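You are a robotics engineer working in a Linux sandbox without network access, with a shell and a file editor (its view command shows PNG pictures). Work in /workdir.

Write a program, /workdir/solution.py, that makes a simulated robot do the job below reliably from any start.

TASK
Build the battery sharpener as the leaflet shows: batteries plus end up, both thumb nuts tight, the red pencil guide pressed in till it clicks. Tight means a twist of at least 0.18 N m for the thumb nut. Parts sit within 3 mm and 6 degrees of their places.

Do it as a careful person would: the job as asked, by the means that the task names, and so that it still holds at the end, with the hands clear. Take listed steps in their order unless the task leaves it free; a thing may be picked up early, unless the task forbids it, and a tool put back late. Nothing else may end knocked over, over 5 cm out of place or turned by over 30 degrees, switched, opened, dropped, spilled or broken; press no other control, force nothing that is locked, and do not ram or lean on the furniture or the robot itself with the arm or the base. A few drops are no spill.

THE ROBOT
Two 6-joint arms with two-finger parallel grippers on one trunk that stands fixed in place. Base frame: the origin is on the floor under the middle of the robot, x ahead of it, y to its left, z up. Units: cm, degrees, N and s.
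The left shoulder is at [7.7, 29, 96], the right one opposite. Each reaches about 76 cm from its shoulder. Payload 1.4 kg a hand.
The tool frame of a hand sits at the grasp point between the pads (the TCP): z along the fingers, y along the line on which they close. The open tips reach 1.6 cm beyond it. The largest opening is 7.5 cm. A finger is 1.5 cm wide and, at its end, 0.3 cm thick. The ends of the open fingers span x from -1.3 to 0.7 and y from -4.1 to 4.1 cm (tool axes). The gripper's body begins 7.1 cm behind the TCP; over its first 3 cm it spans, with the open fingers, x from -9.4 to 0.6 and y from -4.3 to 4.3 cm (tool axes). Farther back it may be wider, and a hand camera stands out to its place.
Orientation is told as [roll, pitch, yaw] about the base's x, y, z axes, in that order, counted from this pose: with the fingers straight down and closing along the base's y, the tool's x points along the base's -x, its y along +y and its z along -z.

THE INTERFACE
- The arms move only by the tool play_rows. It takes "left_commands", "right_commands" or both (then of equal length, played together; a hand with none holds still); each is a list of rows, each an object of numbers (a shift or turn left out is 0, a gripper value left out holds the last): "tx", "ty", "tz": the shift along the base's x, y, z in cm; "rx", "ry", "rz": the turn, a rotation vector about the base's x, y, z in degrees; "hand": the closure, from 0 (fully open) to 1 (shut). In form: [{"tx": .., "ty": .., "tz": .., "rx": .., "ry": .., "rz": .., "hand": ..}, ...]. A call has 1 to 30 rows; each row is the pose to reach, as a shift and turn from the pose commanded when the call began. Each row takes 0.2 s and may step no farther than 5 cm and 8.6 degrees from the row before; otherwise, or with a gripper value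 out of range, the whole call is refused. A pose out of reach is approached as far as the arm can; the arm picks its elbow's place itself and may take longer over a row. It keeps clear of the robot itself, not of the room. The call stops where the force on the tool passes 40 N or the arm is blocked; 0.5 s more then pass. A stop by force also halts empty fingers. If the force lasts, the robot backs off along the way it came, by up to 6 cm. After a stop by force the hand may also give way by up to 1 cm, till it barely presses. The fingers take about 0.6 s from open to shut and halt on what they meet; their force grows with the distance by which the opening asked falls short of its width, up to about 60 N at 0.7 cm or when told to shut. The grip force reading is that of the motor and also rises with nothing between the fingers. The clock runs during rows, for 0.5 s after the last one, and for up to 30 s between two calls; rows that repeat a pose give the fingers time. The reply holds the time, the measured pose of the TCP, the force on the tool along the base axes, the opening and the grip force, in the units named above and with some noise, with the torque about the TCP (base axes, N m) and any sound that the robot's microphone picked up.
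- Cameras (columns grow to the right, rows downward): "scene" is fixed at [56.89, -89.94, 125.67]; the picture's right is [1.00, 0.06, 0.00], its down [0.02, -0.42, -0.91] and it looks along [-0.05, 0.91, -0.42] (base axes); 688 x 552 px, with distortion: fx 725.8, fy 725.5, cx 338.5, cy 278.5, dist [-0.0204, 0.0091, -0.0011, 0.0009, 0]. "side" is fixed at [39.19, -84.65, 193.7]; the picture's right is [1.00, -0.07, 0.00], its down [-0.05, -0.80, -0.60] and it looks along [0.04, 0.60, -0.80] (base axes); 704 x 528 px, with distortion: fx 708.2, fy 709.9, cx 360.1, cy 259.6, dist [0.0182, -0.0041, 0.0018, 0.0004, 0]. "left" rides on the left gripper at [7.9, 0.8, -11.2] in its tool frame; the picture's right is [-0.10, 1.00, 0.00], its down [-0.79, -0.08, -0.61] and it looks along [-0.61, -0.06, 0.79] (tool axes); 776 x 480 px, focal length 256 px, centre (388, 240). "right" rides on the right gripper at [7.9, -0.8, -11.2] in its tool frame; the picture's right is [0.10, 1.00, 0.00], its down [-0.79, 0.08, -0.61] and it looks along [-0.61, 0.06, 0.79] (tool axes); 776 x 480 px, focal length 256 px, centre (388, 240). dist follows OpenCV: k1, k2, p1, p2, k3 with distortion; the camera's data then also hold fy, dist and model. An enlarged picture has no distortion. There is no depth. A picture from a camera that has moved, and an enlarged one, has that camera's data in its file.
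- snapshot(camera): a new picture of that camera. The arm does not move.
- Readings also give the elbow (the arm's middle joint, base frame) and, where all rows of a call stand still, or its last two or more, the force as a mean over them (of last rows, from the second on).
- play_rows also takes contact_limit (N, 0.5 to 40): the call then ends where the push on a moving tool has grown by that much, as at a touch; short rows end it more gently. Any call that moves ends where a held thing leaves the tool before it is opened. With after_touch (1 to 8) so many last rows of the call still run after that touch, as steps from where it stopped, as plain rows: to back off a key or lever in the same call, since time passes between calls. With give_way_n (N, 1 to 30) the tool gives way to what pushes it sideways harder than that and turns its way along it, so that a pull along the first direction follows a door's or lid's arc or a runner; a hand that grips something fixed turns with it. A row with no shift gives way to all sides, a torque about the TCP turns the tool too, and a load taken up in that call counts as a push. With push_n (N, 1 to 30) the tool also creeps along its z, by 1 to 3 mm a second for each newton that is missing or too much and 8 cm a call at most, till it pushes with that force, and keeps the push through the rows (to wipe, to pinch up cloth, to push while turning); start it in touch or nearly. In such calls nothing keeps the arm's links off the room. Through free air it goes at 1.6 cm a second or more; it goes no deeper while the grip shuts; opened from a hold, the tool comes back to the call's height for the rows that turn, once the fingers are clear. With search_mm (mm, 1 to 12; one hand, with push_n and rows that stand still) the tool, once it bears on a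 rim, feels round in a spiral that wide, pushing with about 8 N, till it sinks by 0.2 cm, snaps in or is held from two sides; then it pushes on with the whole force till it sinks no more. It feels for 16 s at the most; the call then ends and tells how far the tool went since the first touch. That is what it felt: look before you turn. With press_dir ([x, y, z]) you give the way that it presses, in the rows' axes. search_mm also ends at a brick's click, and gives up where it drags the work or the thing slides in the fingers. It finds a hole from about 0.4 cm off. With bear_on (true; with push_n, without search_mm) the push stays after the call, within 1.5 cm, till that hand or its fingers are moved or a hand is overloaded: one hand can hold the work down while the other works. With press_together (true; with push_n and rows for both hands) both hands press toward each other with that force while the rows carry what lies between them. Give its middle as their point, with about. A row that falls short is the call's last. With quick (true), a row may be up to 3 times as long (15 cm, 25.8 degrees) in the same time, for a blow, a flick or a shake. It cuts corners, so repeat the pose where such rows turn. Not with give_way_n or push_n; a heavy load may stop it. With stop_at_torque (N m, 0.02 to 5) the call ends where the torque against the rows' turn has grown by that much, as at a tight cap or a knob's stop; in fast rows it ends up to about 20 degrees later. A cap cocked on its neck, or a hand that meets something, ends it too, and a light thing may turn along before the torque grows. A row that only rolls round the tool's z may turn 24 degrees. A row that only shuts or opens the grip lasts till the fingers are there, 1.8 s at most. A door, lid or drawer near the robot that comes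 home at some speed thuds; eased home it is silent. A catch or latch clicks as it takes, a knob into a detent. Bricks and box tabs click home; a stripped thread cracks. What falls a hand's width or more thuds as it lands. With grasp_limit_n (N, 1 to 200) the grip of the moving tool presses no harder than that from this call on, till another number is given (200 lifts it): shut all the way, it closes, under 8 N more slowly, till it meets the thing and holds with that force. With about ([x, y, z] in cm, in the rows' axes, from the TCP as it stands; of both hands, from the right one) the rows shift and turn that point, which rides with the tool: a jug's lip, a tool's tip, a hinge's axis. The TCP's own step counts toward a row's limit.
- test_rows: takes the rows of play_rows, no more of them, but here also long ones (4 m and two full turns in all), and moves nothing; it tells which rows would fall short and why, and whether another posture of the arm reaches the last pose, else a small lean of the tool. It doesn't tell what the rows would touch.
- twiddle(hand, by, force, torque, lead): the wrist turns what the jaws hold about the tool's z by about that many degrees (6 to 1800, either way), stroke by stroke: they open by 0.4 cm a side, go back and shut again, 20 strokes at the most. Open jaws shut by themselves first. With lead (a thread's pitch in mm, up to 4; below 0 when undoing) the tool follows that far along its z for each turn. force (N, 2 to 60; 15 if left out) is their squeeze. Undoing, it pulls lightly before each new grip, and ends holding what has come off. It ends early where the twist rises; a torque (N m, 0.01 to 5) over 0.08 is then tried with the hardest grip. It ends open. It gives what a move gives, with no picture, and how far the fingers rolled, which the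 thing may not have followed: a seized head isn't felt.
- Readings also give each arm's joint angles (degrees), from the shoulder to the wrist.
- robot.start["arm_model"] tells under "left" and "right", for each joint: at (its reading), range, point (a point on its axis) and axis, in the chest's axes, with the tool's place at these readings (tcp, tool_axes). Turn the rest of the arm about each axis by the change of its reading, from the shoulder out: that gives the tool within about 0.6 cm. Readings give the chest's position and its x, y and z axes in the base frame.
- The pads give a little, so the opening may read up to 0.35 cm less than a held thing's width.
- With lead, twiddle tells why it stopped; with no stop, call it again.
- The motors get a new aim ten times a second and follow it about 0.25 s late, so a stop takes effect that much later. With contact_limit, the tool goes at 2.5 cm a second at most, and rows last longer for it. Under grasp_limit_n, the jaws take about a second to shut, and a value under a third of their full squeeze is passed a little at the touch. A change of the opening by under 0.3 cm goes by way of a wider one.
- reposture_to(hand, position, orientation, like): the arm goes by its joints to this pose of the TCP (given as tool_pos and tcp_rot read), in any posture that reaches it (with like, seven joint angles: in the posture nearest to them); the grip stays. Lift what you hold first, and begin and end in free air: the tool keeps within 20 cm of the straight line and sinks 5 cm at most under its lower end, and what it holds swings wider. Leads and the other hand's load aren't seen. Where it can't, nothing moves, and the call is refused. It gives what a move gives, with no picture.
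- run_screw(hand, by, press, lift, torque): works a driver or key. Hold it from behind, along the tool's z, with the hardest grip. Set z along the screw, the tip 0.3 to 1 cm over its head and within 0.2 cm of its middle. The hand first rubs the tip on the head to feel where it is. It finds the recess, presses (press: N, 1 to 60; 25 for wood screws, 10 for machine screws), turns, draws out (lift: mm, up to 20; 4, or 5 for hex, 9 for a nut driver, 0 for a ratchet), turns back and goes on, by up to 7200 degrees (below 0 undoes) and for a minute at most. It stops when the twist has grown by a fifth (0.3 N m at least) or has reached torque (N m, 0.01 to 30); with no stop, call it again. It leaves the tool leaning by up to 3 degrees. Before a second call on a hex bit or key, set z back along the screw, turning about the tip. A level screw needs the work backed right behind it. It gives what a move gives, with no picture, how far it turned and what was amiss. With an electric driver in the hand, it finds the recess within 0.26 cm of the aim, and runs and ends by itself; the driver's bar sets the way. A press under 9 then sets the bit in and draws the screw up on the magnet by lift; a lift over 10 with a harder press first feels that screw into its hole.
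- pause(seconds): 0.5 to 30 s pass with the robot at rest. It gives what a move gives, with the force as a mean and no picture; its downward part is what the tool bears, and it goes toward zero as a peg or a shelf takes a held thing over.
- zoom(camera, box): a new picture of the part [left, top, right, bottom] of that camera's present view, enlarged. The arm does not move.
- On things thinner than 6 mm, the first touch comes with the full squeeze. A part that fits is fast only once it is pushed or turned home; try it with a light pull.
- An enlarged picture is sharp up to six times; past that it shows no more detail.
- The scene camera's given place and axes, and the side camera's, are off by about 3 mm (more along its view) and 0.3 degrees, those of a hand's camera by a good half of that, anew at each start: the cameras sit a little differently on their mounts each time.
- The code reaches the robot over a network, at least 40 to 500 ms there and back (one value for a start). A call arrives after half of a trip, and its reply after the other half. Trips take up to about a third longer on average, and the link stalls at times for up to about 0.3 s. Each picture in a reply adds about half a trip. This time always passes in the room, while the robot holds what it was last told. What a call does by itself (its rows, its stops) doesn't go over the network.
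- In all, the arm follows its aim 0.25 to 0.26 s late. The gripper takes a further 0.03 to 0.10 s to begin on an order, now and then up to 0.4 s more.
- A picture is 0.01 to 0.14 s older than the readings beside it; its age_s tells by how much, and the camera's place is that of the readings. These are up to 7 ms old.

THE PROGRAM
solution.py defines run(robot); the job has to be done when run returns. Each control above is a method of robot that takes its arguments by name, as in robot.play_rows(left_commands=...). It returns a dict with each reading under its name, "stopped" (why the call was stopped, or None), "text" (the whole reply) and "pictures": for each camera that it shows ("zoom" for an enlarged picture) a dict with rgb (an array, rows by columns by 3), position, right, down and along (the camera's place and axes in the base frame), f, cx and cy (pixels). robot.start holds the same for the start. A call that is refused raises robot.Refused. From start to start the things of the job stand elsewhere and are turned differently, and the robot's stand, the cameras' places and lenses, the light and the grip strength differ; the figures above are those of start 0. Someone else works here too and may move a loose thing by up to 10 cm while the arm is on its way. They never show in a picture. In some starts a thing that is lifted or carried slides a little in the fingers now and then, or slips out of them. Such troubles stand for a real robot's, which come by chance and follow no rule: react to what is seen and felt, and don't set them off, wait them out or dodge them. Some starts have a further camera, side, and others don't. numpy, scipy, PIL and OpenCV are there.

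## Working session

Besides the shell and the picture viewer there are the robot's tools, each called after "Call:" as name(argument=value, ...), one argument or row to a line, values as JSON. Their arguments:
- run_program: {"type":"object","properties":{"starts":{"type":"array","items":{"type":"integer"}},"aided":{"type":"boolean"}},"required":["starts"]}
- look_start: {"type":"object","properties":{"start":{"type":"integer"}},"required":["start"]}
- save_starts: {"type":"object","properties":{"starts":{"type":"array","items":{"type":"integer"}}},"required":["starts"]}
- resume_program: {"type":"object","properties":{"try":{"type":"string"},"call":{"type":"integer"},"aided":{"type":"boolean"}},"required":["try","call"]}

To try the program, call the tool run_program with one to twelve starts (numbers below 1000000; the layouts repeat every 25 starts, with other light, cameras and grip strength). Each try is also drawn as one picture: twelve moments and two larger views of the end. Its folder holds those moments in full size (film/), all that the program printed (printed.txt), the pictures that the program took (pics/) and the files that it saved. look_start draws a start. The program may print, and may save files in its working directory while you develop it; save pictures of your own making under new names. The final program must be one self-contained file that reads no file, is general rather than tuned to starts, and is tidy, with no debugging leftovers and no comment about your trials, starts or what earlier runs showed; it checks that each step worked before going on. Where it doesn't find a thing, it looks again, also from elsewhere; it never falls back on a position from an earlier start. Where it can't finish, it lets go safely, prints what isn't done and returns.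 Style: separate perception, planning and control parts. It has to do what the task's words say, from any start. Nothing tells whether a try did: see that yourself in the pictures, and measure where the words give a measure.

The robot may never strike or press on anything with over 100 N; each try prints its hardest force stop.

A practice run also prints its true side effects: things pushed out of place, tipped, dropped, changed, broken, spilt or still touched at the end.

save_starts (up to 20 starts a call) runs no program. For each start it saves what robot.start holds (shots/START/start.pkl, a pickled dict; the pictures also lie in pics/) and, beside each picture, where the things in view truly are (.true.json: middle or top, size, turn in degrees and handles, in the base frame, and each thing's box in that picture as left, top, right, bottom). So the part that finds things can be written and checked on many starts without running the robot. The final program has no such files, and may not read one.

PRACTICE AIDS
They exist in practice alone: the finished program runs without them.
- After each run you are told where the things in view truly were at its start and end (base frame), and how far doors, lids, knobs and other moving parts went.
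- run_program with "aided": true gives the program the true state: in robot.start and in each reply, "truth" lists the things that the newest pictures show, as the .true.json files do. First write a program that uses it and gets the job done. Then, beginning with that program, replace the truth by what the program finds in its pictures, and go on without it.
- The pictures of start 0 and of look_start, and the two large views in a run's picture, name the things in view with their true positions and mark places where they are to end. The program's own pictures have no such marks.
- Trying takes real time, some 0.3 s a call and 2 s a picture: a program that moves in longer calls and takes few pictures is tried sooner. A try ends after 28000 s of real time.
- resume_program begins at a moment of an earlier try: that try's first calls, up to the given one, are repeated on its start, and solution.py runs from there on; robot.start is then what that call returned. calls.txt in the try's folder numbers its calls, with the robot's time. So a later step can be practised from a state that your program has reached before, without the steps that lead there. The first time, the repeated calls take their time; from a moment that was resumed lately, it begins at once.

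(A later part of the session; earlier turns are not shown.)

```bash
cd /workdir; cat src/c_vision.py src/e_chain.py
```

```text
from b_models import *
# ======================================================================================
# Perception, part 1: laying the edges of a model on those of a picture
# ======================================================================================


def camera_pose(picture):
    return Pose(picture["position"], proper(np.transpose([picture["right"], picture["down"], picture["along"]])))


class View:
    """A picture with its pinhole camera; screens are convex things that may hide the scene."""

    def __init__(self, rgb, focal, centre, pose, screens=()):
        self.rgb, self.focal, self.centre, self.pose, self.screens = rgb, focal, np.array(centre), pose, screens
        self.size = np.array(rgb.shape[1::-1])
        self.cache = {}

    @classmethod
    def of(cls, picture, pose=None, screens=()):
        rgb, focal, centre = np.ascontiguousarray(picture["rgb"]), picture["f"], (picture["cx"], picture["cy"])
        if picture.get("dist") is not None:
            lens = np.array([[focal, 0, centre[0]], [0, picture["fy"], centre[1]], [0, 0, 1]])
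            plain = np.array([[focal, 0, centre[0]], [0, focal, centre[1]], [0, 0, 1]])
            rgb = cv2.undistort(rgb, lens, np.array(picture["dist"], float), None, plain)
        return cls(rgb, focal, centre, pose or camera_pose(picture), screens)

    def project(self, points):
        """Pixel coordinates and depths."""
        local = (np.asarray(points) - self.pose.p) @ self.pose.R
        return self.focal * local[..., :2] / np.maximum(local[..., 2:], 1e-3) + self.centre - 0.5, local[..., 2]

    def shows(self, pixels, depths, border=3):
        return (depths > 2) & (pixels > border).all(-1) & (pixels < self.size - 1 - border).all(-1)

    def scale_at(self, point):
        """Pixels to a cm."""
        return self.focal / max(2.0, (point - self.pose.p) @ self.pose.R[:, 2])

    def slopes(self, blur):
        """Colour gradients along x and y, relative to the local brightness."""
        if blur not in self.cache:
            soft = cv2.GaussianBlur(self.rgb.astype(np.float32), (0, 0), blur)
            grey = cv2.transform(soft, np.full((1, 3), 1 / 3))
            level = (cv2.GaussianBlur(grey, (0, 0), 3 * blur) + 20) / float(1.25 * np.hypot(blur, 0.8))
            tone = cv2.transform(soft, 1.5 * np.eye(3) - 0.5 / 3)
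            step = np.array([[-1, 0, 1]], np.float32)
            self.cache[blur] = np.dstack([cv2.filter2D(tone, -1, k) for k in (step, step.T)]) / level[..., None]
        return self.cache[blur]


def pick_pixels(image, pixels):
    """Bilinear samples of an image at a 2-d array of pixel coordinates."""
    pixels = np.ascontiguousarray(pixels, np.float32)
    return cv2.remap(image, pixels, None, cv2.INTER_LINEAR, borderMode=cv2.BORDER_REPLICATE)


def line_points(a, b, step):
    a, b = np.array(a, float), np.array(b, float)
    count = int(np.clip(np.linalg.norm(b - a) / step, 2, 40))
    return a + np.outer((np.arange(count) + 0.7) / (count + 0.4), b - a), np.tile(unit(b - a), (count, 1))


def ring_points(radius, angles, z):
    return np.c_[radius * np.cos(angles), radius * np.sin(angles), np.full(len(angles), z)]


def edge_points(edge, eye, step):
    """Points and tangents along a model edge, as seen from eye."""
    if isinstance(edge, Line):
        return line_points(edge.a, edge.b, step)
    if isinstance(edge, Rim):
        count = int(np.clip(2 * np.pi * edge.radius / step, 10, 72))
        angles = (np.arange(count) + 0.5) * 2 * np.pi / count
        return ring_points(edge.radius, angles, edge.z) + (edge.x, edge.y, 0), ring_points(1, angles + np.pi / 2, 0)
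    if isinstance(edge, Flanks):
        toward = eye[:2] - (edge.x, edge.y)
        aside = np.arccos(min(1.0, edge.radius / np.linalg.norm(toward)))
        left, right = ring_points(edge.radius, np.arctan2(toward[1], toward[0]) + np.array([aside, -aside]), 0)
        low, high = np.array([edge.x, edge.y, edge.z0]), np.array([edge.x, edge.y, edge.z1])
        pair = line_points(left + low, left + high, step), line_points(right + high, right + low, step)
        return tuple(np.vstack(part) for part in zip(*pair))
    pitch = 2 * np.pi / edge.count
    angles = np.arange(edge.count) * pitch
    corners = [ring_points(radius, angles + share * pitch / 2, edge.z) for radius, share in (
        (edge.root, -edge.root_share), (edge.tip, -edge.tip_share), (edge.tip, edge.tip_share), (edge.root, edge.root_share))]
    starts, ends = np.vstack(corners[:3]), np.vstack(corners[1:])
    return (starts + ends) / 2, (ends - starts) / np.linalg.norm(ends - starts, axis=1, keepdims=True)


def slab_span(origin, rays, low, high):
    rays = np.where(np.abs(rays) < 1e-9, 1e-9, rays)
    a, b = (low - origin) / rays, (high - origin) / rays
    return np.minimum(a, b), np.maximum(a, b)


def disc_span(origin, rays, radius):
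    a, b = (rays * rays).sum(1) + 1e-12, rays @ origin
    square = b * b - a * (origin @ origin - radius * radius)
    root = np.sqrt(np.maximum(square, 0))
    return np.where(square > 0, (-b - root) / a, np.inf), np.where(square > 0, (-b + root) / a, -np.inf)


def first_hit(solid, origin, rays, shrink=0.0):
    """Multiple of each ray at which it enters the solid; infinite where it misses."""
    near, far = slab_span(origin[2], rays[:, 2], solid.z0 + shrink, solid.z1 - shrink)
    flat = origin[:2] - (solid.x, solid.y)
    if isinstance(solid, Box):
        spans = [slab_span(flat[k], rays[:, k], shrink - half, half - shrink) for k, half in enumerate(solid[:2])]
    else:
        spans = [disc_span(flat, rays[:, :2], solid.radius - shrink)]
    for a, b in spans:
        near, far = np.maximum(near, a), np.minimum(far, b)
    if isinstance(solid, Tube) and solid.bore:
        a, b = disc_span(flat, rays[:, :2], solid.bore + shrink)
        near = np.where((near >= a) & (near <= b), b, near)
    return np.where((near < far) & (near > 0), near, np.inf)


def hidden_from(eye, points, bodies, screens=(), shrink=0.06):
    """Which points are hidden by the bodies or the screens."""
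    rays = points - eye
    lengths = (rays * rays).sum(1)
    hidden = np.zeros(len(points), bool)
    for body in bodies:
        middle, radius = ball_round(body.kind)
        toward = body.pose(middle) - eye
        nearest = np.clip(rays @ toward / lengths, 0, 1)
        close = np.flatnonzero(nearest * (nearest * lengths - 2 * rays @ toward) + toward @ toward < radius ** 2)
        if len(close):
            origin, local = (eye - body.pose.p) @ body.pose.R, rays[close] @ body.pose.R
            for solid in body.shape.solids:
                hidden[close] |= first_hit(solid, origin, local, shrink) < 1
    for planes in screens:
        along, room = rays @ planes[:, :3].T, -(planes[:, :3] @ eye + planes[:, 3])
        steps = room / np.where(np.abs(along) < 1e-9, 1e-9, along)
        near, far = np.where(along < 0, steps, 0).max(1), np.where(along >= 0, steps, 1).min(1)
        hidden |= near < np.minimum(far, 1)
    return hidden


Outline = namedtuple("Outline", "points pixels normals pulls labels scales")


def outline(view, bodies, others, pivot, spacing=5.0):
    """Visible edge points of the bodies; pulls are the pixels that a twist moves each across its edge."""
    points, tangents, labels = [], [], []
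    for body in bodies:
        eye, step = body.pose.inverse()(view.pose.p), spacing / view.scale_at(body.pose.p)
        for edge in body.shape.edges:
            local, along = edge_points(edge, eye, step)
            labels.append(np.full(len(local), len(labels)))
            points.append(body.pose(local))
            tangents.append(along @ body.pose.R.T)
    points, tangents, labels = np.vstack(points), np.vstack(tangents), np.concatenate(labels)
    pixels, depths = view.project(points)
    keep = np.flatnonzero(view.shows(pixels, depths))
    keep = keep[~hidden_from(view.pose.p, points[keep], [*bodies, *others], view.screens)]
    points, pixels, depths = points[keep], pixels[keep], depths[keep]
    along = view.project(points + 0.01 * tangents[keep])[0] - pixels
    normals = np.c_[-along[:, 1], along[:, 0]] / (np.linalg.norm(along, axis=1, keepdims=True) + 1e-12)
    pull = np.c_[normals * view.focal, -(normals * (pixels - view.centre)).sum(1)] / depths[:, None] @ view.pose.R.T
    return Outline(points, pixels, normals, np.c_[pull, np.cross(points - pivot, pull)], labels[keep], view.focal / depths)


def edge_strength(view, pixels, normals, blur):
    """Colour step across and along the edges at a 2-d array of pixels, one row for each normal."""
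    slopes = view.slopes(blur)
    x, y = pick_pixels(slopes[..., :3], pixels), pick_pixels(slopes[..., 3:], pixels)
    nx, ny = normals.astype(np.float32).T[:, :, None, None]
    return np.linalg.norm(x * nx + y * ny, axis=2), np.linalg.norm(x * ny - y * nx, axis=2)


def edge_peaks(view, line, reach):
    """Offsets and weights of the picture's edges along each normal of an outline."""
    steps = np.arange(-reach - 1, reach + 2)
    across, along = edge_strength(view, line.pixels[:, None] + line.normals[:, None] * steps[:, None], line.normals,
                                  1.0 if reach < 11 else 2.0)
    before, peak, after = across[:, :-2], across[:, 1:-1], across[:, 2:]
    offsets = steps[1:-1] + np.clip(0.5 * (before - after) / np.minimum(before - 2 * peak + after, -1e-6), -0.5, 0.5)
    real = (peak > before) & (peak >= after) & (along[:, 1:-1] < 0.6 * peak)
    return offsets, np.where(real, peak ** 2 / (peak ** 2 + 0.12 ** 2), 0)


def information_of(spread, axes):
    """The 6 x 6 information of six expected errors along and about these axes."""
    axes = np.kron(np.eye(2), axes)
    return axes @ np.diag(np.array(spread, float) ** -2) @ axes.T


Fit = namedtuple("Fit", "move information quality count")


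def fit_edges(views, bodies, others, spread, reaches=(8, 4, 3), start=None):
    """The rigid move of the bodies that lays their edges on the pictures'.

    spread holds the six expected errors along and about the first body's axes, or their 6 x 6
    information in the room's axes. Each model edge may be a little off by itself.
    """
    pivot = bodies[0].pose.p
    prior = information_of(spread, bodies[0].pose.R) if np.ndim(spread) == 1 else spread
    twist = np.zeros(6) if start is None else np.array(start, float)
    for reach in reaches:
        moved = [body.at(body.pose.moved(twist, pivot)) for body in bodies]
        seen = [(view, outline(view, moved, others, pivot + twist[:3])) for view in views]
        seen = [(view, line) for view, line in seen if len(line.points) > 3]
        if not seen:
            return Fit(Pose(), np.zeros((6, 6)), 0.0, 0)
        offsets, strengths = map(np.vstack, zip(*[edge_peaks(view, line, reach + 1) for view, line in seen]))
        pulls = np.vstack([line.pulls for _, line in seen])
        labels = np.concatenate([line.labels + 1000 * i for i, (_, line) in enumerate(seen)])
        members = (labels[:, None] == np.unique(labels)).astype(float)
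        slack = np.hypot(0.25, 0.004 * np.concatenate([line.scales for _, line in seen]))
        design = np.c_[pulls, members * slack[:, None]]
        step = np.zeros(design.shape[1])
        for width in np.geomspace(0.6 * reach, max(0.8, 0.2 * reach), 6):
            votes = (strengths * np.exp(-0.5 * ((offsets - (design @ step)[:, None]) / width) ** 2)) ** 2
            total = votes.sum(1)
            targets, found = (votes * offsets).sum(1) / (total + 1e-12), total / (total + 0.1)
            weighted = design.T * found / width ** 2
            normal = weighted @ design + np.diag(np.r_[np.zeros(6), np.ones(len(step) - 6)])
            normal[:6, :6] += prior
            step = np.linalg.solve(normal, weighted @ targets - np.r_[prior @ twist, np.zeros(len(step) - 6)])
        twist = twist + step[:6]
    information = np.linalg.inv(np.linalg.inv(normal)[:6, :6]) - prior
    return Fit(Pose().moved(twist, pivot), information, float(found.mean()), len(found))


def best_shift(view, bodies, others, radius):
    """The twist across the line of sight, within radius cm, that best lays the bodies on edges."""
    pivot = bodies[0].pose.p
    line = outline(view, bodies, others, pivot, spacing=8.0)
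    if len(line.points) < 4:
        return np.zeros(6)
    scale = view.scale_at(pivot)
    stride = max(1.0, radius * scale / 20)
    steps = np.arange(-20, 21) * stride
    shifts = np.array([s for s in itertools.product(steps, steps) if np.hypot(*s) <= radius * scale + 1])
    across, along = edge_strength(view, line.pixels[:, None] + shifts * (line.scales / scale)[:, None, None],
                                  line.normals, 1.0 if stride < 1.8 else 2.0)
    strength = np.maximum(across - along, 0)
    scores = (strength / (strength + 0.2)).mean(0) * (1 - 0.15 * (shifts ** 2).sum(1) / (radius * scale + 1) ** 2)
    return np.r_[view.pose.R[:, :2] @ shifts[scores.argmax()] / scale, 0, 0, 0]


Sighting = namedtuple("Sighting", "pose quality count information")


def sight(views, bodies, others, spread, radius=0.0):
    """Where the first of these bodies, which move as one, is seen; it is sought within radius cm."""
    first = bodies[0]
    teeth = [edge.count for edge in first.shape.edges if isinstance(edge, Teeth)]
    starts = [(np.zeros(6), (6, 4, 3))]
    if radius:
        starts.append((best_shift(views[0], bodies, others, radius), (14, 8, 4, 3)))
    fit = max((fit_edges(views, bodies, others, spread, reaches, start) for start, reaches in starts), key=lambda f: f.quality)
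    pose = fit.move @ first.pose
    if teeth:
        phases = [pose @ upright((0, 0, 0), share * 360 / teeth[0]) for share in (0, 0.25, -0.25, 0.5)]
        fit, pose = max(((fit_edges(views, [first.at(phase)], others, spread, (5, 3)), phase) for phase in phases),
                        key=lambda pair: pair[0].quality)
        pose = fit.move @ pose
    return Sighting(pose, fit.quality, fit.count, fit.information)
from c_vision import *
# ======================================================================================
# Arm model: kinematics, and the error between the readings and the true hand
# ======================================================================================


class Chain:
    """One arm. Joints: swing, shoulder, elbow (0 is straight), wrist pitch, wrist bend, roll."""

    # Spread of the error terms: joint zeros, sag under weight, arm's foot, tool's seat.
    ERROR_SPREAD = np.r_[np.radians([2, 3, 4, 4, 3, 3]), np.radians([0.3, 0.5, 0.7, 0.5]),
                         [0.5] * 3, np.radians([0.6] * 3), [0.4] * 3, np.radians([0.5, 0.5, 1.5])]

    def __init__(self, start, side):
        model = start["arm_model"][side]
        real = [i for i, axis in enumerate(model["axis"]) if any(axis)]
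        chest = Pose(start["chest position"], proper(np.transpose(start["chest axes"])))
        points = chest(np.array(model["point"])[real])
        axes = np.array(model["axis"])[real] @ chest.R.T
        tool = chest @ Pose(model["tcp"], proper(np.transpose(model["tool_axes"])))
        wrist = points[4] + axes[4] * ((points[3] - points[4]) @ axes[4])
        self.foot = np.r_[points[0, :2], points[1, 2]]
        self.links = np.linalg.norm(np.diff([self.foot, *points[1:4], wrist], axis=0), axis=1)
        self.tip = tool.R.T @ (tool.p - wrist)
        self.errors = np.zeros(len(self.ERROR_SPREAD))
        joints = self.solve(tool)[0]
        signs = np.sign((self.forward(joints)[2] * axes).sum(1))
        travel = np.array(model["range"])[real] - np.array(model["at"])[real, None]
        self.limits = np.sort(joints[:, None] + signs[:, None] * np.radians(travel), axis=1)
        self.limits[2, 0] = 0.0

    def forward(self, joints):
        """Tool pose, with a point on each joint's axis and the axes."""
        swing, bend, roll = joints[0], joints[4], joints[5]
        out = np.array([np.cos(swing), np.sin(swing), 0.0])
        across = np.array([-out[1], out[0], 0.0])
        pitches = np.r_[np.pi / 2, np.cumsum(joints[1:4])]
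        steps = self.links[:, None] * (np.outer(np.sin(pitches), out) + np.outer(np.cos(pitches), UP))
        points = self.foot + np.cumsum(steps, axis=0)
        bent = turn(UP * swing) @ turn([0, pitches[3], 0]) @ turn([bend, 0, 0])
        R = bent @ turn(UP * roll)
        return (Pose(points[3] + R @ self.tip, R), np.vstack([self.foot, points, points[3]]),
                np.array([UP, across, across, across, bent[:, 0], bent[:, 2]]))

    def solve(self, tool):
        """Joints for a tool pose, and by how much the pose lies beyond the stretched arm."""
        offset, upper, fore, wrist = self.links
        x, y, z = tool.p - tool.R @ self.tip - self.foot
        swing = np.arctan2(y, x)
        M = turn(-UP * swing) @ tool.R
        pitch = np.arctan2(M[0, 2], M[2, 2]) % (2 * np.pi)
        out, up = np.hypot(x, y) - offset - wrist * np.sin(pitch), z - wrist * np.cos(pitch)
        span = np.hypot(out, up)
        elbow = np.arccos(np.clip((span ** 2 - upper ** 2 - fore ** 2) / (2 * upper * fore), -1, 1))
        shoulder = np.arctan2(out, up) - np.arctan2(fore * np.sin(elbow), upper + fore * np.cos(elbow))
        joints = [swing, shoulder, elbow, pitch - shoulder - elbow,
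                  np.arcsin(np.clip(-M[1, 2], -1, 1)), np.arctan2(M[1, 0], M[1, 1])]
        return np.array(joints), span - upper - fore

    def joint_error(self, joints, errors):
        levers = np.sin(np.cumsum(joints[1:4]))
        loads = np.cumsum((levers * [7.0, 4.5, 1.0])[::-1])[::-1]
        sag = np.r_[0, errors[6:10] * np.r_[loads - [7.0, 4.0, 0.0], np.sin(joints[4])], 0]
        return errors[:6] + sag

    def mounts(self, errors):
        return Pose().moved(errors[10:16], self.foot), Pose().moved(errors[16:22])

    def true_pose(self, read, errors=None):
        """Where the tool truly is when it reads so."""
        errors = self.errors if errors is None else errors
        joints = self.solve(read)[0]
        foot, seat = self.mounts(errors)
        rest = self.forward(joints)[0].inverse() @ read
        return foot @ self.forward(joints + self.joint_error(joints, errors))[0] @ rest @ seat

    def joints_for(self, tool):
        """Joint readings that put the tool truly there, and their margin to the limits (degrees)."""
        foot, seat = self.mounts(self.errors)
        true, beyond = self.solve(foot.inverse() @ tool @ seat.inverse())
        joints = true - self.joint_error(true - self.joint_error(true, self.errors), self.errors)
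        margins = np.degrees(np.minimum(joints - self.limits[:, 0], self.limits[:, 1] - joints))
        margins[2] = 0.5 * min(margins[2], np.degrees(true[2]))
        return joints, (margins.min() if beyond < 0 else min(margins.min(), -beyond))

    def reading_for(self, tool):
        return self.forward(self.joints_for(tool)[0])[0]
```

```bash
cd /workdir; cat src/f_plan.py
```

```text
from e_chain import *
# ======================================================================================
# Planning: clearances, routes, grasps and free spots
# ======================================================================================


@functools.lru_cache(None)
def skin(kind):
    """Points on the edges of a shape's boxes and on the walls of its tubes."""
    points = []
    for solid in SHAPES[kind].solids:
        if isinstance(solid, Box):
            for a, b in itertools.combinations(bounds(solid), 2):
                if np.count_nonzero(a != b) == 1:
                    points.append(np.linspace(a, b, 2 + int(np.linalg.norm(a - b) / 0.5)))
        else:
            angles = np.linspace(0, 2 * np.pi, max(6, int(solid.radius * 14)), endpoint=False)
            for z in np.linspace(solid.z0, solid.z1, 2 + int((solid.z1 - solid.z0) / 0.7)):
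                points.append(ring_points(solid.radius, angles, z) + (solid.x, solid.y, 0))
    return np.vstack(points)


class Load:
    """Convex pieces that move with the tool."""

    def __init__(self, pieces):
        self.pieces = [(piece.faces, piece.corners.min(0), piece.corners.max(0)) for piece in pieces]
        self.corners = np.vstack([piece.corners for piece in pieces])
        self.low, self.high = self.corners.min(0), self.corners.max(0)

    @classmethod
    def of(cls, opening, held=None):
        """The gripper, with a body given in the tool's frame."""
        carried = [hull_of(solid).at(held.pose) for solid in held.shape.solids] if held else []
        return cls(finger_pieces(opening) + PALM + carried)


class Room:
    """Things to keep clear of, on a table of the given height."""

    FAR = 3.0

    def __init__(self, bodies, table=-np.inf):
        self.table = table
        self.points = np.vstack([body.pose(skin(body.kind)) for body in bodies])
        solids = [(body.pose, solid) for body in bodies for solid in body.shape.solids]
        self.axes = np.array([pose.R for pose, _ in solids])
        self.middles = np.array([pose((s.x, s.y, (s.z0 + s.z1) / 2)) for pose, s in solids])
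        self.halves = np.array([(*half_sizes(s), (s.z1 - s.z0) / 2) for _, s in solids])
        self.round = np.array([isinstance(s, Tube) for _, s in solids])
        self.spans = np.linalg.norm(self.halves, axis=1)

    def distances(self, points, within=FAR):
        """From each point to the nearest solid."""
        low, high = points.min(0), points.max(0)
        near = np.linalg.norm(self.middles - np.clip(self.middles, low, high), axis=1) < self.spans + within
        if not near.any():
            return np.full(len(points), within)
        local = np.abs((points - self.middles[near, None]) @ self.axes[near])
        tubes = self.round[near]
        local[tubes, :, 0], local[tubes, :, 1] = np.hypot(local[tubes, :, 0], local[tubes, :, 1]), 0
        out = local - self.halves[near, None]
        gaps = np.linalg.norm(np.maximum(out, 0), axis=2) + np.minimum(out.max(2), 0)
        return np.minimum(gaps.min(0), within)

    def clearance(self, tool, load):
        corners = tool(load.corners)
        least = min(corners[:, 2].min() - self.table, self.distances(corners).min())
        points = (self.points - tool.p) @ tool.R
        points = points[((points > load.low - least) & (points < load.high + least)).all(1)]
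        for faces, low, high in load.pieces:
            near = points[((points > low - least) & (points < high + least)).all(1)]
            if len(near):
                least = min(least, (near @ faces[:, :3].T + faces[:, 3]).max(1).min())
        return least

    def arm_clearance(self, chain, joints):
        elbow, wrist, bend = chain.forward(joints)[1][2:5]
        centres = np.vstack([np.linspace(elbow, wrist, 5)[1:], bend])
        return (np.minimum(self.distances(centres, 9.0), centres[:, 2] - self.table) - (4, 4, 4, 5.5, 5.5)).min()


def stance_of(chain, tool):
    """A tool pose as bearing, reach, height, yaw off the bearing, tilt and roll."""
    yaw, pitch, roll = Rotation.from_matrix(tool.R @ FINGERS_DOWN).as_euler("ZYX", degrees=True)
    out = tool.p - chain.foot
    return np.array([heading(out), np.hypot(*out[:2]), tool.p[2], wrap(yaw - heading(out)), -pitch, roll])


def pose_of(chain, stance):
    bearing, reach, height, yaw, tilt, roll = stance
    axes = Rotation.from_euler("ZYX", [bearing + yaw, -tilt, roll], degrees=True).as_matrix()
    return Pose(np.r_[(chain.foot + reach * direction(bearing))[:2], height], axes @ FINGERS_DOWN)


def stance_gap(a, b):
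    """Roughly the farthest that a part of the gripper goes between two stances."""
    d = b - a
    return np.linalg.norm([np.radians(d[0]) * max(a[1], b[1]), d[1], d[2], 0.25 * (d[3] + d[0]), 0.25 * d[4]])


def plan_route(chain, room, load, start, goal):
    """Stances that lead from start to goal well clear of the room, or None."""
    a, b = stance_of(chain, start), stance_of(chain, goal)
    ends = [(s, 0.7 * room.clearance(pose, load) - 0.1, chain.joints_for(pose)[1]) for s, pose in ((a, start), (b, goal))]
    least_margin = min(3.0, ends[0][2] - 0.5, ends[1][2] - 0.5)

    @functools.lru_cache(None)
    def free_leg(first, last):
        first, last = np.array(first), np.array(last)
        stances = np.linspace(first, last, 2 + int(stance_gap(first, last) / 1.2))
        for stance in [*stances[::-4], *stances]:
            tool = pose_of(chain, stance)
            joints, margin = chain.joints_for(tool)
            need = min(2.0, *[spare + 0.2 * stance_gap(end, stance) for end, spare, _ in ends])
            if margin < least_margin or room.clearance(tool, load) < need or room.arm_clearance(chain, joints) < min(need, 0.5):
                return False
        return True

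    def above(stance, height):
        """The stance raised, and drawn in as far as the arm needs."""
        raised = np.r_[stance[:2], max(height, stance[2]), stance[3:]]
        while raised[1] > 30 and chain.joints_for(pose_of(chain, raised))[1] < least_margin + 1:
            raised[1] -= 0.5
        return raised

    def candidates():
        yield [a, b]
        lowest = max(a[2], b[2])
        for rise in range(0, 28, 3):
            yield [a, above(a, lowest + rise), above(b, lowest + rise), b]
        chance = np.random.default_rng(0)
        for _ in range(400):
            via = a + chance.random() * (b - a) + chance.normal(size=6) * (10, 8, 0, 30, 12, 0)
            via[2] = lowest + chance.uniform(0, 20)
            first, last = (above(end, end[2] + 3 * chance.integers(6)) for end in (a, b))
            yield [a, first, via, last, b]

    for route in candidates():
        legs = [(tuple(first), tuple(last)) for first, last in zip(route, route[1:])]
        if all(free_leg(*leg) for leg in [legs[0], *legs[:0:-1]]):
            return route
    return None


def grasp_on(kind, axis, yaw, tilt):
    """The tool's pose in a part's frame."""
    axes = tool_pose((0, 0, 0), yaw, tilt).R
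    droop = -((FINGERS[0][1].corners - PINCH) @ axes[2]).min()
    return Pose(np.r_[axis, GRIPS[kind].floor + droop] - axes @ PINCH, axes)


def open_width(kind, gap=0.9):
    return min(MOST_OPEN, 2 * (GRIPS[kind].radius + gap))


def approach_height(kind):
    """How far above its grasp the fingertips are clear of the gripped piece."""
    grip = GRIPS[kind]
    tops = [s.z1 for s in SHAPES[kind].solids if np.hypot(s.x - grip.axes[0][0], s.y - grip.axes[0][1]) < 1]
    return max(tops) - grip.floor + 1.5


def strain(chain, room, load, tool, heights, least=0.35):
    """How awkward it is to move the tool through these heights above a pose; infinite where it can't."""
    joints, margin = min((chain.joints_for(tool.lifted(height)) for height in (min(heights), max(heights))), key=lambda j: j[1])
    if margin < 2.5:
        return np.inf
    gap = room.arm_clearance(chain, joints)
    for height in heights:
        gap = min(gap, room.clearance(tool.lifted(height), load))
        if gap < least:
            return np.inf
    return 4 * max(0, 1.0 - gap) ** 2 + (max(0, 14 - margin) / 6) ** 2 + (stance_of(chain, tool)[3] / 70) ** 2


class World:
    """What is known of the table: the things on it, and which of them are fitted to the base."""

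    def __init__(self):
        self.table = 74.0
        self.table_edges = np.zeros((0, 3))
        self.fixtures = [Body("robot's beam", Pose())]
        self.things = []
        self.fitted = []

    @property
    def base(self):
        return self.loose("base")[0]

    def loose(self, kind):
        return [thing for thing in self.things if thing.kind == kind and thing not in self.fitted]

    def group(self, thing):
        """The thing with all that moves with it."""
        return [thing, *self.fitted] if thing.kind == "base" else [thing]

    def bodies(self, without=()):
        return [body for body in self.things + self.fixtures if body not in without]

    def room(self, without=()):
        return Room(self.bodies(without), self.table)

    def put(self, thing, pose):
        move = pose @ thing.pose.inverse()
        for body in self.group(thing):
            body.pose = move @ body.pose

    def levelled(self, pose):
        return upright(np.r_[pose.p[:2], self.table], pose.yaw)

    def edge_room(self, points):
        """How far inside the table's edge the outermost of the points lies."""
        return -(points[:, :2] @ self.table_edges[:, :2].T + self.table_edges[:, 2]).max()


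TILTS = (-15, -8, 0, 7, 14, 21, 28, 35, 42, 49, 56, 63, 70)
YAWS = range(-180, 180, 10)
RELAY_COST = 3.0  # of setting a thing down and taking it up anew
# A transfer: which hand takes a thing how (in the thing's frame), and where the thing ends.
Transfer = namedtuple("Transfer", "cost hand grasp goal drop")


def grasp_costs(world, hand, thing, pose, step=None):
    """For each (axis, tilt, yaw) of a grasp, what it costs at this pose, with the drop it leaves.

    With a step, the pose is the step's seat; else the thing is taken up or set down there.
    """
    kind, group = thing.kind, world.group(thing)
    room, others = world.room(group), world.bodies(group)
    own = Room([body.at(thing.pose.inverse() @ body.pose) for body in group])
    load = Load.of(open_width(kind, 0.5 if step else 0.9))
    top = max(step.gates[0] + 1.5 if step else 0, approach_height(kind))
    drops = np.arange(0, MOST_DROP[kind] + 0.1, 0.5) if step and step.gates[0] > 8 and kind in MOST_DROP else [0]
    costs = {}
    for axis in GRIPS[kind].axes:
        watched = pose(ring_points(GRIPS[kind].radius, np.arange(6.0), step.gates[-1] if step else 0.5) + (*axis, 0))
        for tilt, yaw in itertools.product(TILTS, YAWS):
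            if abs(wrap(pose.yaw + yaw - heading(pose.p - hand.chain.foot))) > 105:
                continue
            grasp = grasp_on(kind, axis, yaw, tilt)
            tool = pose @ grasp
            if hand.chain.joints_for(tool)[1] < 2.5 or own.clearance(grasp, load) < 0.12:
                continue
            if kind == "base" and min(own.clearance(grasp.lifted(rise), load) for rise in (0.6, 2, 3.5, 6)) < 0.65:
                continue
            drop = next((d for d in drops[:-1] if room.clearance(tool.lifted(d), load) > 0.45), drops[-1])
            cost = strain(hand.chain, room, load, tool, np.linspace(drop, top, 2 + int(top / 2.5))) + drop
            if cost < np.inf:
                costs[axis, tilt, yaw] = cost + 3 * hidden_from((tool @ hand.mount).p, watched, others).mean(), drop
    return costs


def best_transfer(hand, thing, picks, places, goal, fussy):
    """The cheapest pairing of a pick and a place; a round thing may be turned between them."""
    best = Transfer(np.inf, hand, None, None, 0)
    for (axis, tilt, yaw), (pick_cost, _) in picks.items():
        for place_yaw in [yaw] if thing.kind in TURNED_PARTS else YAWS:
            place_cost, drop = places.get((axis, tilt, place_yaw), (np.inf, 0))
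            cost = pick_cost + place_cost + ((tilt - 10) / (15 if fussy else 40)) ** 2
            if cost < best.cost:
                best = Transfer(cost, hand, grasp_on(thing.kind, axis, yaw, tilt), goal @ upright((0, 0, 0), place_yaw - yaw), drop)
    return best


def free_spots(world, thing, yaws, cost_of):
    """Upright poses of the thing with room round them, the cheapest first and no two alike."""
    room = world.room(world.group(thing))
    outline_points = skin(thing.kind)
    outline_points = outline_points[outline_points[:, 2] < 4.0]
    outline_points = outline_points[::1 + len(outline_points) // 120]
    poses = [upright((x, y, world.table), yaw) for x in np.arange(25, 62, 1.5) for y in np.arange(-42, 43, 1.5) for yaw in yaws]
    taken = []
    for pose in sorted(poses, key=cost_of):
        if any(np.linalg.norm(pose.p - other.p) < 5 and abs(wrap(pose.yaw - other.yaw)) < 15 for other in taken):
            continue
        points = pose(outline_points)
        if world.edge_room(points) > 4 and room.distances(points).min() > 2.0:
            taken.append(pose)
            yield pose


def plan_fitting(world, hands, thing, step):
    """The transfer onto the step's seat or, where that is awkward, the transfer to a spot from which it is easy."""
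    seat = world.base.pose @ Pose(step.seat)
    picks = {hand: grasp_costs(world, hand, thing, thing.pose) for hand in hands}
    places = {hand: grasp_costs(world, hand, thing, seat, step) for hand in hands}
    best = min((best_transfer(hand, thing, picks[hand], places[hand], seat, True) for hand in hands), key=lambda t: t.cost)
    fitter = min(hands, key=lambda hand: min([cost + ((key[1] - 10) / 15) ** 2 for key, (cost, _) in places[hand].items()],
                                             default=np.inf) + 0.02 * np.linalg.norm(hand.chain.foot - thing.pose.p))
    ideal = best_transfer(fitter, thing, dict.fromkeys(places[fitter], (0, 0)), places[fitter], seat, True)
    if best.cost < ideal.cost + RELAY_COST:
        return best, True

    def handiness(pose):
        reach = np.linalg.norm((pose((*GRIPS[thing.kind].axes[0], 0)) - fitter.chain.foot)[:2])
        return abs(reach - 41) + 0.3 * np.linalg.norm(pose.p - thing.pose.p) + 0.05 * abs(wrap(pose.yaw - seat.yaw))

    yaws = seat.yaw + np.array([0, 25, -25, 50, -50]) if thing.kind in TURNED_PARTS else [0]
    best_cost, direct = best.cost, True
    for spot in itertools.islice(free_spots(world, thing, yaws, handiness), 8):
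        there = {hand: grasp_costs(world, hand, thing, spot) for hand in hands}
        first = min((best_transfer(hand, thing, picks[hand], there[hand], spot, False) for hand in hands), key=lambda t: t.cost)
        second = min(best_transfer(hand, thing, there[hand], places[hand], seat, True).cost for hand in hands)
        if 0.3 * first.cost + second + RELAY_COST - 1 < best_cost:
            best, best_cost, direct = first, 0.3 * first.cost + second + RELAY_COST - 1, False
            if second < ideal.cost + 1 and first.cost < 5:
                break
    return best, direct


def base_awkwardness(hands, pose):
    """How badly the base stands for the two arms."""
    reaches = [np.linalg.norm(pose((*xy, 0))[:2] - hand.chain.foot[:2]) for hand in hands for xy in (DRIVE_PIN, *RODS)]
    return np.sum(np.maximum(0, np.array(reaches) - 48) ** 2) / 30 + (wrap(pose.yaw + 90) / 20) ** 2


def plan_base_move(world, hands, gain):
    """A transfer of the base to a place that is handier by this much, or None."""
    base = world.base
    now = base_awkwardness(hands, base.pose)
    picks = {}

    def cost_of(pose):
        brink = max(0, 9 - world.edge_room(pose(bounds(base.shape.solids[0]))))
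        return base_awkwardness(hands, pose) + 0.05 * np.linalg.norm(pose.p - base.pose.p) + 0.1 * brink ** 2

    for spot in itertools.islice(free_spots(world, base, np.arange(-120, -55, 10), cost_of), 5 if now > gain else 0):
        if cost_of(spot) > now - gain:
            break
        picks = picks or {hand: grasp_costs(world, hand, base, base.pose) for hand in hands}
        best = min((best_transfer(hand, base, picks[hand], grasp_costs(world, hand, base, spot), spot, False) for hand in hands),
                   key=lambda t: t.cost)
        if best.cost < 12:
            return best
    return None
```

```bash
cd /workdir; cat src/g_hand.py src/h_job.py
```

```text
from f_plan import *
# ======================================================================================
# Control: one hand with its camera
# ======================================================================================


class Setback(Exception):
    """A move didn't work out; the step is planned anew."""


class Hand:
    """Poses given to and told by a hand are true ones; read and aim are in the robot's own reckoning."""

    def __init__(self, robot, side):
        self.robot, self.side, self.chain = robot, side, Chain(robot.start, side)
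        self.note(robot.start)
        self.aim, self.closure, self.held = self.read, 0.0, None
        self.lens = robot.start["pictures"][side]
        self.mount = self.read.inverse() @ camera_pose(self.lens)
        self.squeeze = None

    def note(self, reply):
        side = self.side
        turned = Rotation.from_euler("xyz", reply[f"{side}_tcp_rot"], degrees=True).as_matrix()
        self.read = Pose(reply[f"{side}_tool_pos"], turned @ FINGERS_DOWN)
        self.force = np.array(reply.get(f"{side}_mean force", reply[f"{side}_ft_force"]))
        self.torque, self.opening = np.array(reply[f"{side}_torque"]), reply[f"{side}_grip_width"]
        self.stopped, self.text = reply.get("stopped"), reply.get("text", "")

    @property
    def pose(self):
        return self.chain.true_pose(self.read)

    @property
    def aimed(self):
        return self.chain.true_pose(self.aim)

    def play(self, poses, closures=None, **options):
        """Goes through the poses, a row for each; tells whether it got to the end."""
        readings = [self.chain.reading_for(pose) for pose in poses]
        closures = [self.closure] * len(poses) if closures is None else closures
        for first in range(0, len(readings), 30):
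            rows = []
            for reading, closure in zip(readings[first:first + 30], closures[first:]):
                twist = self.aim.twist_to(reading)
                rows.append(dict(zip(("tx", "ty", "tz", "rx", "ry", "rz", "hand"),
                                     map(float, (*twist[:3], *np.degrees(twist[3:]), closure)))))
            self.note(self.robot.play_rows(**{f"{self.side}_commands": rows}, **options))
            self.closure = rows[-1]["hand"]
            self.aim = self.aim_after([self.aim, *readings[first:first + 30]])
            trace(self, poses[first + len(rows) - 1], len(rows), options)  # dev
            if self.stopped:
                return False
        return True

    def aim_after(self, readings):
        """The pose that stays commanded after a call that was to pass through these readings."""
        if not self.stopped:
            return readings[-1]
        if "line" not in self.stopped:
            return self.read
        passed = [a.moved(a.twist_to(b) * share) for a, b in zip(readings, readings[1:]) for share in np.linspace(0, 1, 9)]
        return min(passed, key=lambda pose: np.linalg.norm(pose.twist_to(self.read) * (1, 1, 1, 5, 5, 5)))

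    def line(self, start, goal, step):
        twist = start.twist_to(goal)
        count = 1 + int(max(np.linalg.norm(twist[:3]) / step, np.degrees(np.linalg.norm(twist[3:])) / min(6, 4 * step)))
        return [start.moved(twist * (i + 1) / count) for i in range(count)]

    def move(self, goal, step=1.5, rest=0, **options):
        return self.play(self.line(self.aimed, goal, step) + [goal] * rest, **options)

    def settle(self, goal):
        """Comes to the goal in a dwindling spiral, which leaves friction and play evenly spread."""
        spiral = [goal.shifted(radius * direction(120 * i)) for i, radius in enumerate(np.linspace(0.35, 0.04, 9))]
        return self.play(self.line(self.aimed, spiral[0], 1.0) + spiral[1:] + [goal] * 2)

    def follow(self, route):
        poses = []
        for first, last in zip(route, route[1:]):
            gap = stance_gap(first, last)
            if gap > 0.01:
                count = 1 + int(max(gap / 2.2, (abs(last - first)[[0, 3, 4, 5]]).sum() / 7))
                poses += [pose_of(self.chain, stance) for stance in np.linspace(first, last, count + 1)[1:]]
                poses.append(poses[-1])
        return self.play(poses)

    def open(self, width):
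        self.held = None
        return self.play([self.aimed] * 2, [1 - width / MOST_OPEN] * 2)

    def shut(self, force):
        self.squeeze = force
        return self.play([self.aimed] * 3, [1.0] * 3, grasp_limit_n=force)

    def screens(self):
        return [piece.at(self.pose, 0.08).faces for piece in finger_pieces(self.opening) + PALM[:2]]

    def look(self, points=None):
        """A picture, enlarged round the points if any are given."""
        if points is None:
            picture = self.robot.snapshot(camera=self.side)["pictures"][self.side]
        else:
            box = zoom_box(View.of(self.lens, self.pose @ self.mount), points)
            picture = self.robot.zoom(camera=self.side, box=box)["pictures"]["zoom"]
        self.read = camera_pose(picture) @ self.mount.inverse()
        return View.of(picture, self.pose @ self.mount, self.screens())


def zoom_box(view, points):
    """The part of a view, of its own proportions, that holds the points."""
    pixels = np.clip(view.project(points)[0], 0, view.size)
    low, high = pixels.min(0), pixels.max(0)
    size = view.size * np.clip(1.08 * ((high - low) / view.size).max(), 1 / 6, 1)
    corner = np.clip((low + high - size) / 2, 0, view.size - size)
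    return [int(value) for value in (*corner, *(corner + size))]
from g_hand import *
# ======================================================================================
# Control: taking parts up and fitting them
# ======================================================================================

STANDING = (1.0, 1.0, 0.2, 0.008, 0.008, 0.1)  # how far a thing on the table may seem off its known pose
GRIPPED = (0.25, 0.12, 0.25, 0.012, 0.06, 0.02)  # and a held one, in the tool's axes
SEATED = (0.06, 0.06, 0.15, 0.012, 0.012, 0.01)  # and a fitted one, on the base
GOOD_SIGHT = 0.42
GENTLE = 20  # N; joint friction alone reads up to about 15


def alignment(part, target, turned):
    """The move that brings a part onto the target; a round part keeps its own turn."""
    if turned:
        return target @ part.inverse()
    return Pose().moved(np.r_[target.p - part.p, np.cross(part.R[:, 2], target.R[:, 2])], part.p)


class Builder:
    def __init__(self, robot):
        self.robot, self.world = robot, World()
        self.hands = [Hand(robot, side) for side in ("left", "right")]

    # ---- moving about

    def travel(self, hand, goal, thing=None):
        """Takes the hand, with the thing that it holds, to the goal."""
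        room = self.world.room(self.world.group(thing) if thing else ())
        route = plan_route(hand.chain, room, Load.of(hand.opening, hand.held), hand.aimed, goal)
        if route is None:
            raise Setback("no clear way")
        if not hand.follow(route):
            raise Setback(f"stopped on the way: {hand.stopped}")
        if not thing and np.linalg.norm(hand.aim.twist_to(hand.read) * (1, 1, 1, 20, 20, 20)) > 0.5:
            hand.aim = hand.read
            hand.move(goal)

    def park(self, hand):
        goal = tool_pose((27, 1.4 * hand.chain.foot[1], self.world.table + 25), 0, 0)
        if np.linalg.norm(hand.pose.p - goal.p) > 2:
            self.travel(hand, goal)

    def make_way_for(self, hand):
        for other in self.hands:
            if other is not hand:
                self.park(other)

    # ---- looking closely

    def check_standing(self, hand, thing, radius):
        """The pose in which the hand's camera sees a thing that stands on the table."""
        view = hand.look(np.vstack([thing.corners + shift for shift in radius * np.r_[np.eye(3)[:2], -np.eye(3)[:2]]]))
        seen = sight([view], [thing], self.world.bodies([thing]), STANDING, radius)
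        log("standing", thing.kind, "q", seen.quality, seen.count, "shift", seen.pose.p - thing.pose.p, "lean", seen.pose.lean, show("stand " + thing.kind, view, [thing.at(seen.pose)], self.world.bodies([thing])))  # dev
        if seen.quality < GOOD_SIGHT:
            raise Setback(f"the {thing.kind} isn't where it was")
        self.world.put(thing, self.world.levelled(seen.pose) if thing.kind != "motor" else upright(np.r_[seen.pose.p[:2], thing.pose.p[2]]))
        return seen.pose

    def check_held(self, hand, thing, view, radius=0.0):
        """Measures how the thing lies in the hand."""
        body = hand.held.at(hand.pose @ hand.held.pose)
        others = self.world.bodies(self.world.group(thing))
        seen = sight([view], [body], others, information_of(GRIPPED, hand.pose.R), radius)
        held = hand.pose.inverse() @ seen.pose
        log("held", thing.kind, "q", seen.quality, seen.count, "change", hand.held.pose.twist_to(held) * [1, 1, 1, 57, 57, 57], "pinch", held((*GRIPS[thing.kind].axes[0], 1.5)), show("held " + thing.kind, view, [body.at(seen.pose)], others))  # dev
        if seen.quality < GOOD_SIGHT - 0.1:
            raise Setback(f"the {thing.kind} isn't in the hand")
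        hand.held = body.at(held)
        return seen.pose

    def held_corners(self, hand):
        return hand.pose(hand.held.corners)

    # ---- taking up and setting down

    def pick(self, plan, thing):
        hand, kind = plan.hand, thing.kind
        grasp = thing.pose @ plan.grasp
        self.make_way_for(hand)
        hand.open(open_width(kind))
        self.travel(hand, grasp.lifted(approach_height(kind)))
        pose = thing.pose
        for radius in (1.2, 0.3):
            seen = self.check_standing(hand, thing, radius)
            grasp, pose = alignment(pose, seen, kind in TURNED_PARTS) @ grasp, seen
            if radius > 1:
                hand.move(grasp.lifted(approach_height(kind)))
            hand.move(grasp, step=0.5, rest=1, contact_limit=GENTLE)
        hand.shut(GRIPS[kind].force)
        if abs(hand.opening + 0.15 - 2 * GRIPS[kind].radius) > 0.4:
            hand.open(open_width(kind))
            hand.move(grasp.lifted(approach_height(kind)))
            raise Setback(f"the grip on the {kind} missed")
        hand.held = Body(kind, hand.pose.inverse() @ pose)
        hand.move(grasp.lifted(3.0 if kind == "motor" else 1.5), step=0.5, rest=1)
        self.check_held(hand, thing, hand.look(self.held_corners(hand)), 0.5)

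    def tool_for(self, hand, target):
        """The tool's pose that puts the held thing on the target."""
        return alignment(target, target, True) @ target @ hand.held.pose.inverse()

    def carried_to(self, hand, plan, height):
        """The tool's pose with the held thing upright, this high over the plan's goal."""
        tool = (plan.goal @ plan.grasp).lifted(height)
        return alignment(tool @ hand.held.pose, plan.goal.lifted(height), hand.held.kind in TURNED_PARTS) @ tool

    def let_go(self, hand, thing, rise):
        hand.open(open_width(thing.kind, 0.5))
        hand.move(hand.aimed.lifted(rise), step=0.8)

    def set_down(self, plan, thing):
        hand = plan.hand
        self.travel(hand, self.carried_to(hand, plan, 1.5), thing)
        part = self.check_held(hand, thing, hand.look(self.held_corners(hand)), 0.5)
        hand.move(alignment(part, plan.goal.lifted(0.7), thing.kind in TURNED_PARTS) @ hand.aimed)
        hand.move(hand.aimed.lifted(-0.9 - max(0, hand.aimed.p[2] - hand.pose.p[2])), step=0.25, rest=1, contact_limit=GENTLE)
        self.world.put(thing, self.world.levelled(hand.pose @ hand.held.pose))
        self.let_go(hand, thing, approach_height(thing.kind))
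        self.check_standing(hand, thing, 0.8)

    # ---- fitting

    def check_seat(self, hand, thing, step):
        """Where the held thing and its seat are, as one picture of each shows them."""
        world = self.world
        base, held = world.base, hand.held.at(hand.pose @ hand.held.pose)
        wide = hand.look(np.vstack([base.corners, held.corners]))
        close = hand.look(np.vstack([held.corners, base.pose(np.add(step.seat, UP * (step.gates[0] - 1.5)))]))
        part = self.check_held(hand, thing, close, 0.5)
        frame = [base, *[body for body in world.fitted if body.kind in TURNED_PARTS]]
        others = [*world.bodies([*frame, thing]), held.at(part)]
        seen = sight([wide, close], frame, others, (0.4, 0.4, 0.3, 0.01, 0.01, 0.03), 0.8)
        seat = seen.pose @ Pose(step.seat)
        for mate in [body for body in world.fitted if body.kind == step.mate]:
            move = seen.pose @ base.pose.inverse()
            rest = [body.at(move @ body.pose) for body in world.group(base) if body is not mate]
            guide = sight([close, wide], [mate.at(move @ mate.pose)], [*rest, held.at(part)], SEATED)
            entry = seat(UP * step.gates[0])
            shift = (guide.pose @ (move @ mate.pose).inverse())(entry) - entry
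            log("mate q", guide.quality, guide.count, "shift", shift, show("mate", close, [mate.at(guide.pose)], [*rest, held.at(part)]))  # dev
            if guide.quality > GOOD_SIGHT:
                seat = seat.shifted(shift * (1, 1, 0))
        off = seat.inverse() @ part  # dev
        log("seat q", seen.quality, seen.count, "base shift", base.pose.twist_to(seen.pose) * [1, 1, 1, 57, 57, 57], "OFF", off.p, "lean", off.lean, "yaw", off.yaw, show("seat", wide, [b.at(seen.pose @ base.pose.inverse() @ b.pose) for b in frame], others))  # dev
        if seen.quality < GOOD_SIGHT - 0.1:
            raise Setback("the base isn't where it was")
        world.put(base, world.levelled(seen.pose))
        return part, seat

    def line_up(self, hand, thing, step, height):
        turned = thing.kind in TURNED_PARTS
        for _ in range(5):
            part, seat = self.check_seat(hand, thing, step)
            off = seat.inverse() @ part
            if np.hypot(*off.p[:2]) < 0.08 and abs(off.p[2] - height) < 0.2 and off.lean < 1.0:
                break
            hand.settle(alignment(part, seat @ Pose(UP * height), turned) @ hand.aimed)
        return part, seat

    def insert(self, plan, thing, step):
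        hand, world = plan.hand, self.world
        gate = step.gates[0]
        self.travel(hand, self.carried_to(hand, plan, gate + 1.5), thing)
        hand.settle((self.carried_to(hand, plan, gate + 0.9) @ hand.pose.inverse()) @ hand.aimed)
        part, seat = self.line_up(hand, thing, step, gate + 0.4)
        height = (seat.inverse() @ part).p[2]
        for gate in step.gates:
            if height > gate + 0.8:
                hand.move(hand.aimed.lifted(gate + 0.4 - height), step=0.4, rest=1, contact_limit=GENTLE)
                part, seat = self.line_up(hand, thing, step, gate + 0.4) if thing.kind == "hood" else self.check_seat(hand, thing, step)
                height = (seat.inverse() @ part).p[2]
            hand.move(hand.aimed.lifted(max(gate - 0.7, 0) - height), step=0.2, rest=2, contact_limit=GENTLE)
            part, seat = self.check_seat(hand, thing, step)
            height = (seat.inverse() @ part).p[2]
            if height > gate - 0.3:
                raise Setback(f"the {thing.kind} doesn't go in")
        hand.move(hand.aimed.lifted(plan.drop - 0.1 - height), step=0.4, rest=2, contact_limit=GENTLE)
        part, seat = self.check_seat(hand, thing, step)
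        thing.pose = alignment(part, world.base.pose @ Pose(step.seat), thing.kind in TURNED_PARTS) @ part
        world.fitted.append(thing)
        self.let_go(hand, thing, max(approach_height(thing.kind), gate + 1 - plan.drop - GRIPS[thing.kind].floor))

    def do_step(self, step):
        world = self.world
        move = plan_base_move(world, self.hands, 3)
        if move:
            log("== base to", move.goal.p, move.goal.yaw, move.hand.side, move.cost, yaw_and_tilt(world.base.pose @ move.grasp))  # dev
            self.pick(move, world.base)
            self.set_down(move, world.base)
        thing = world.loose(step.kind)[0]
        while True:
            plan, direct = plan_fitting(world, self.hands, thing, step)
            log("==", step.kind, "direct" if direct else plan.goal.p, plan.hand.side, plan.cost, np.round(yaw_and_tilt(thing.pose @ plan.grasp)), np.round(yaw_and_tilt(plan.goal @ plan.grasp)), plan.drop)  # dev
            self.pick(plan, thing)
            if direct:
                return self.insert(plan, thing, step)
            self.set_down(plan, thing)
```

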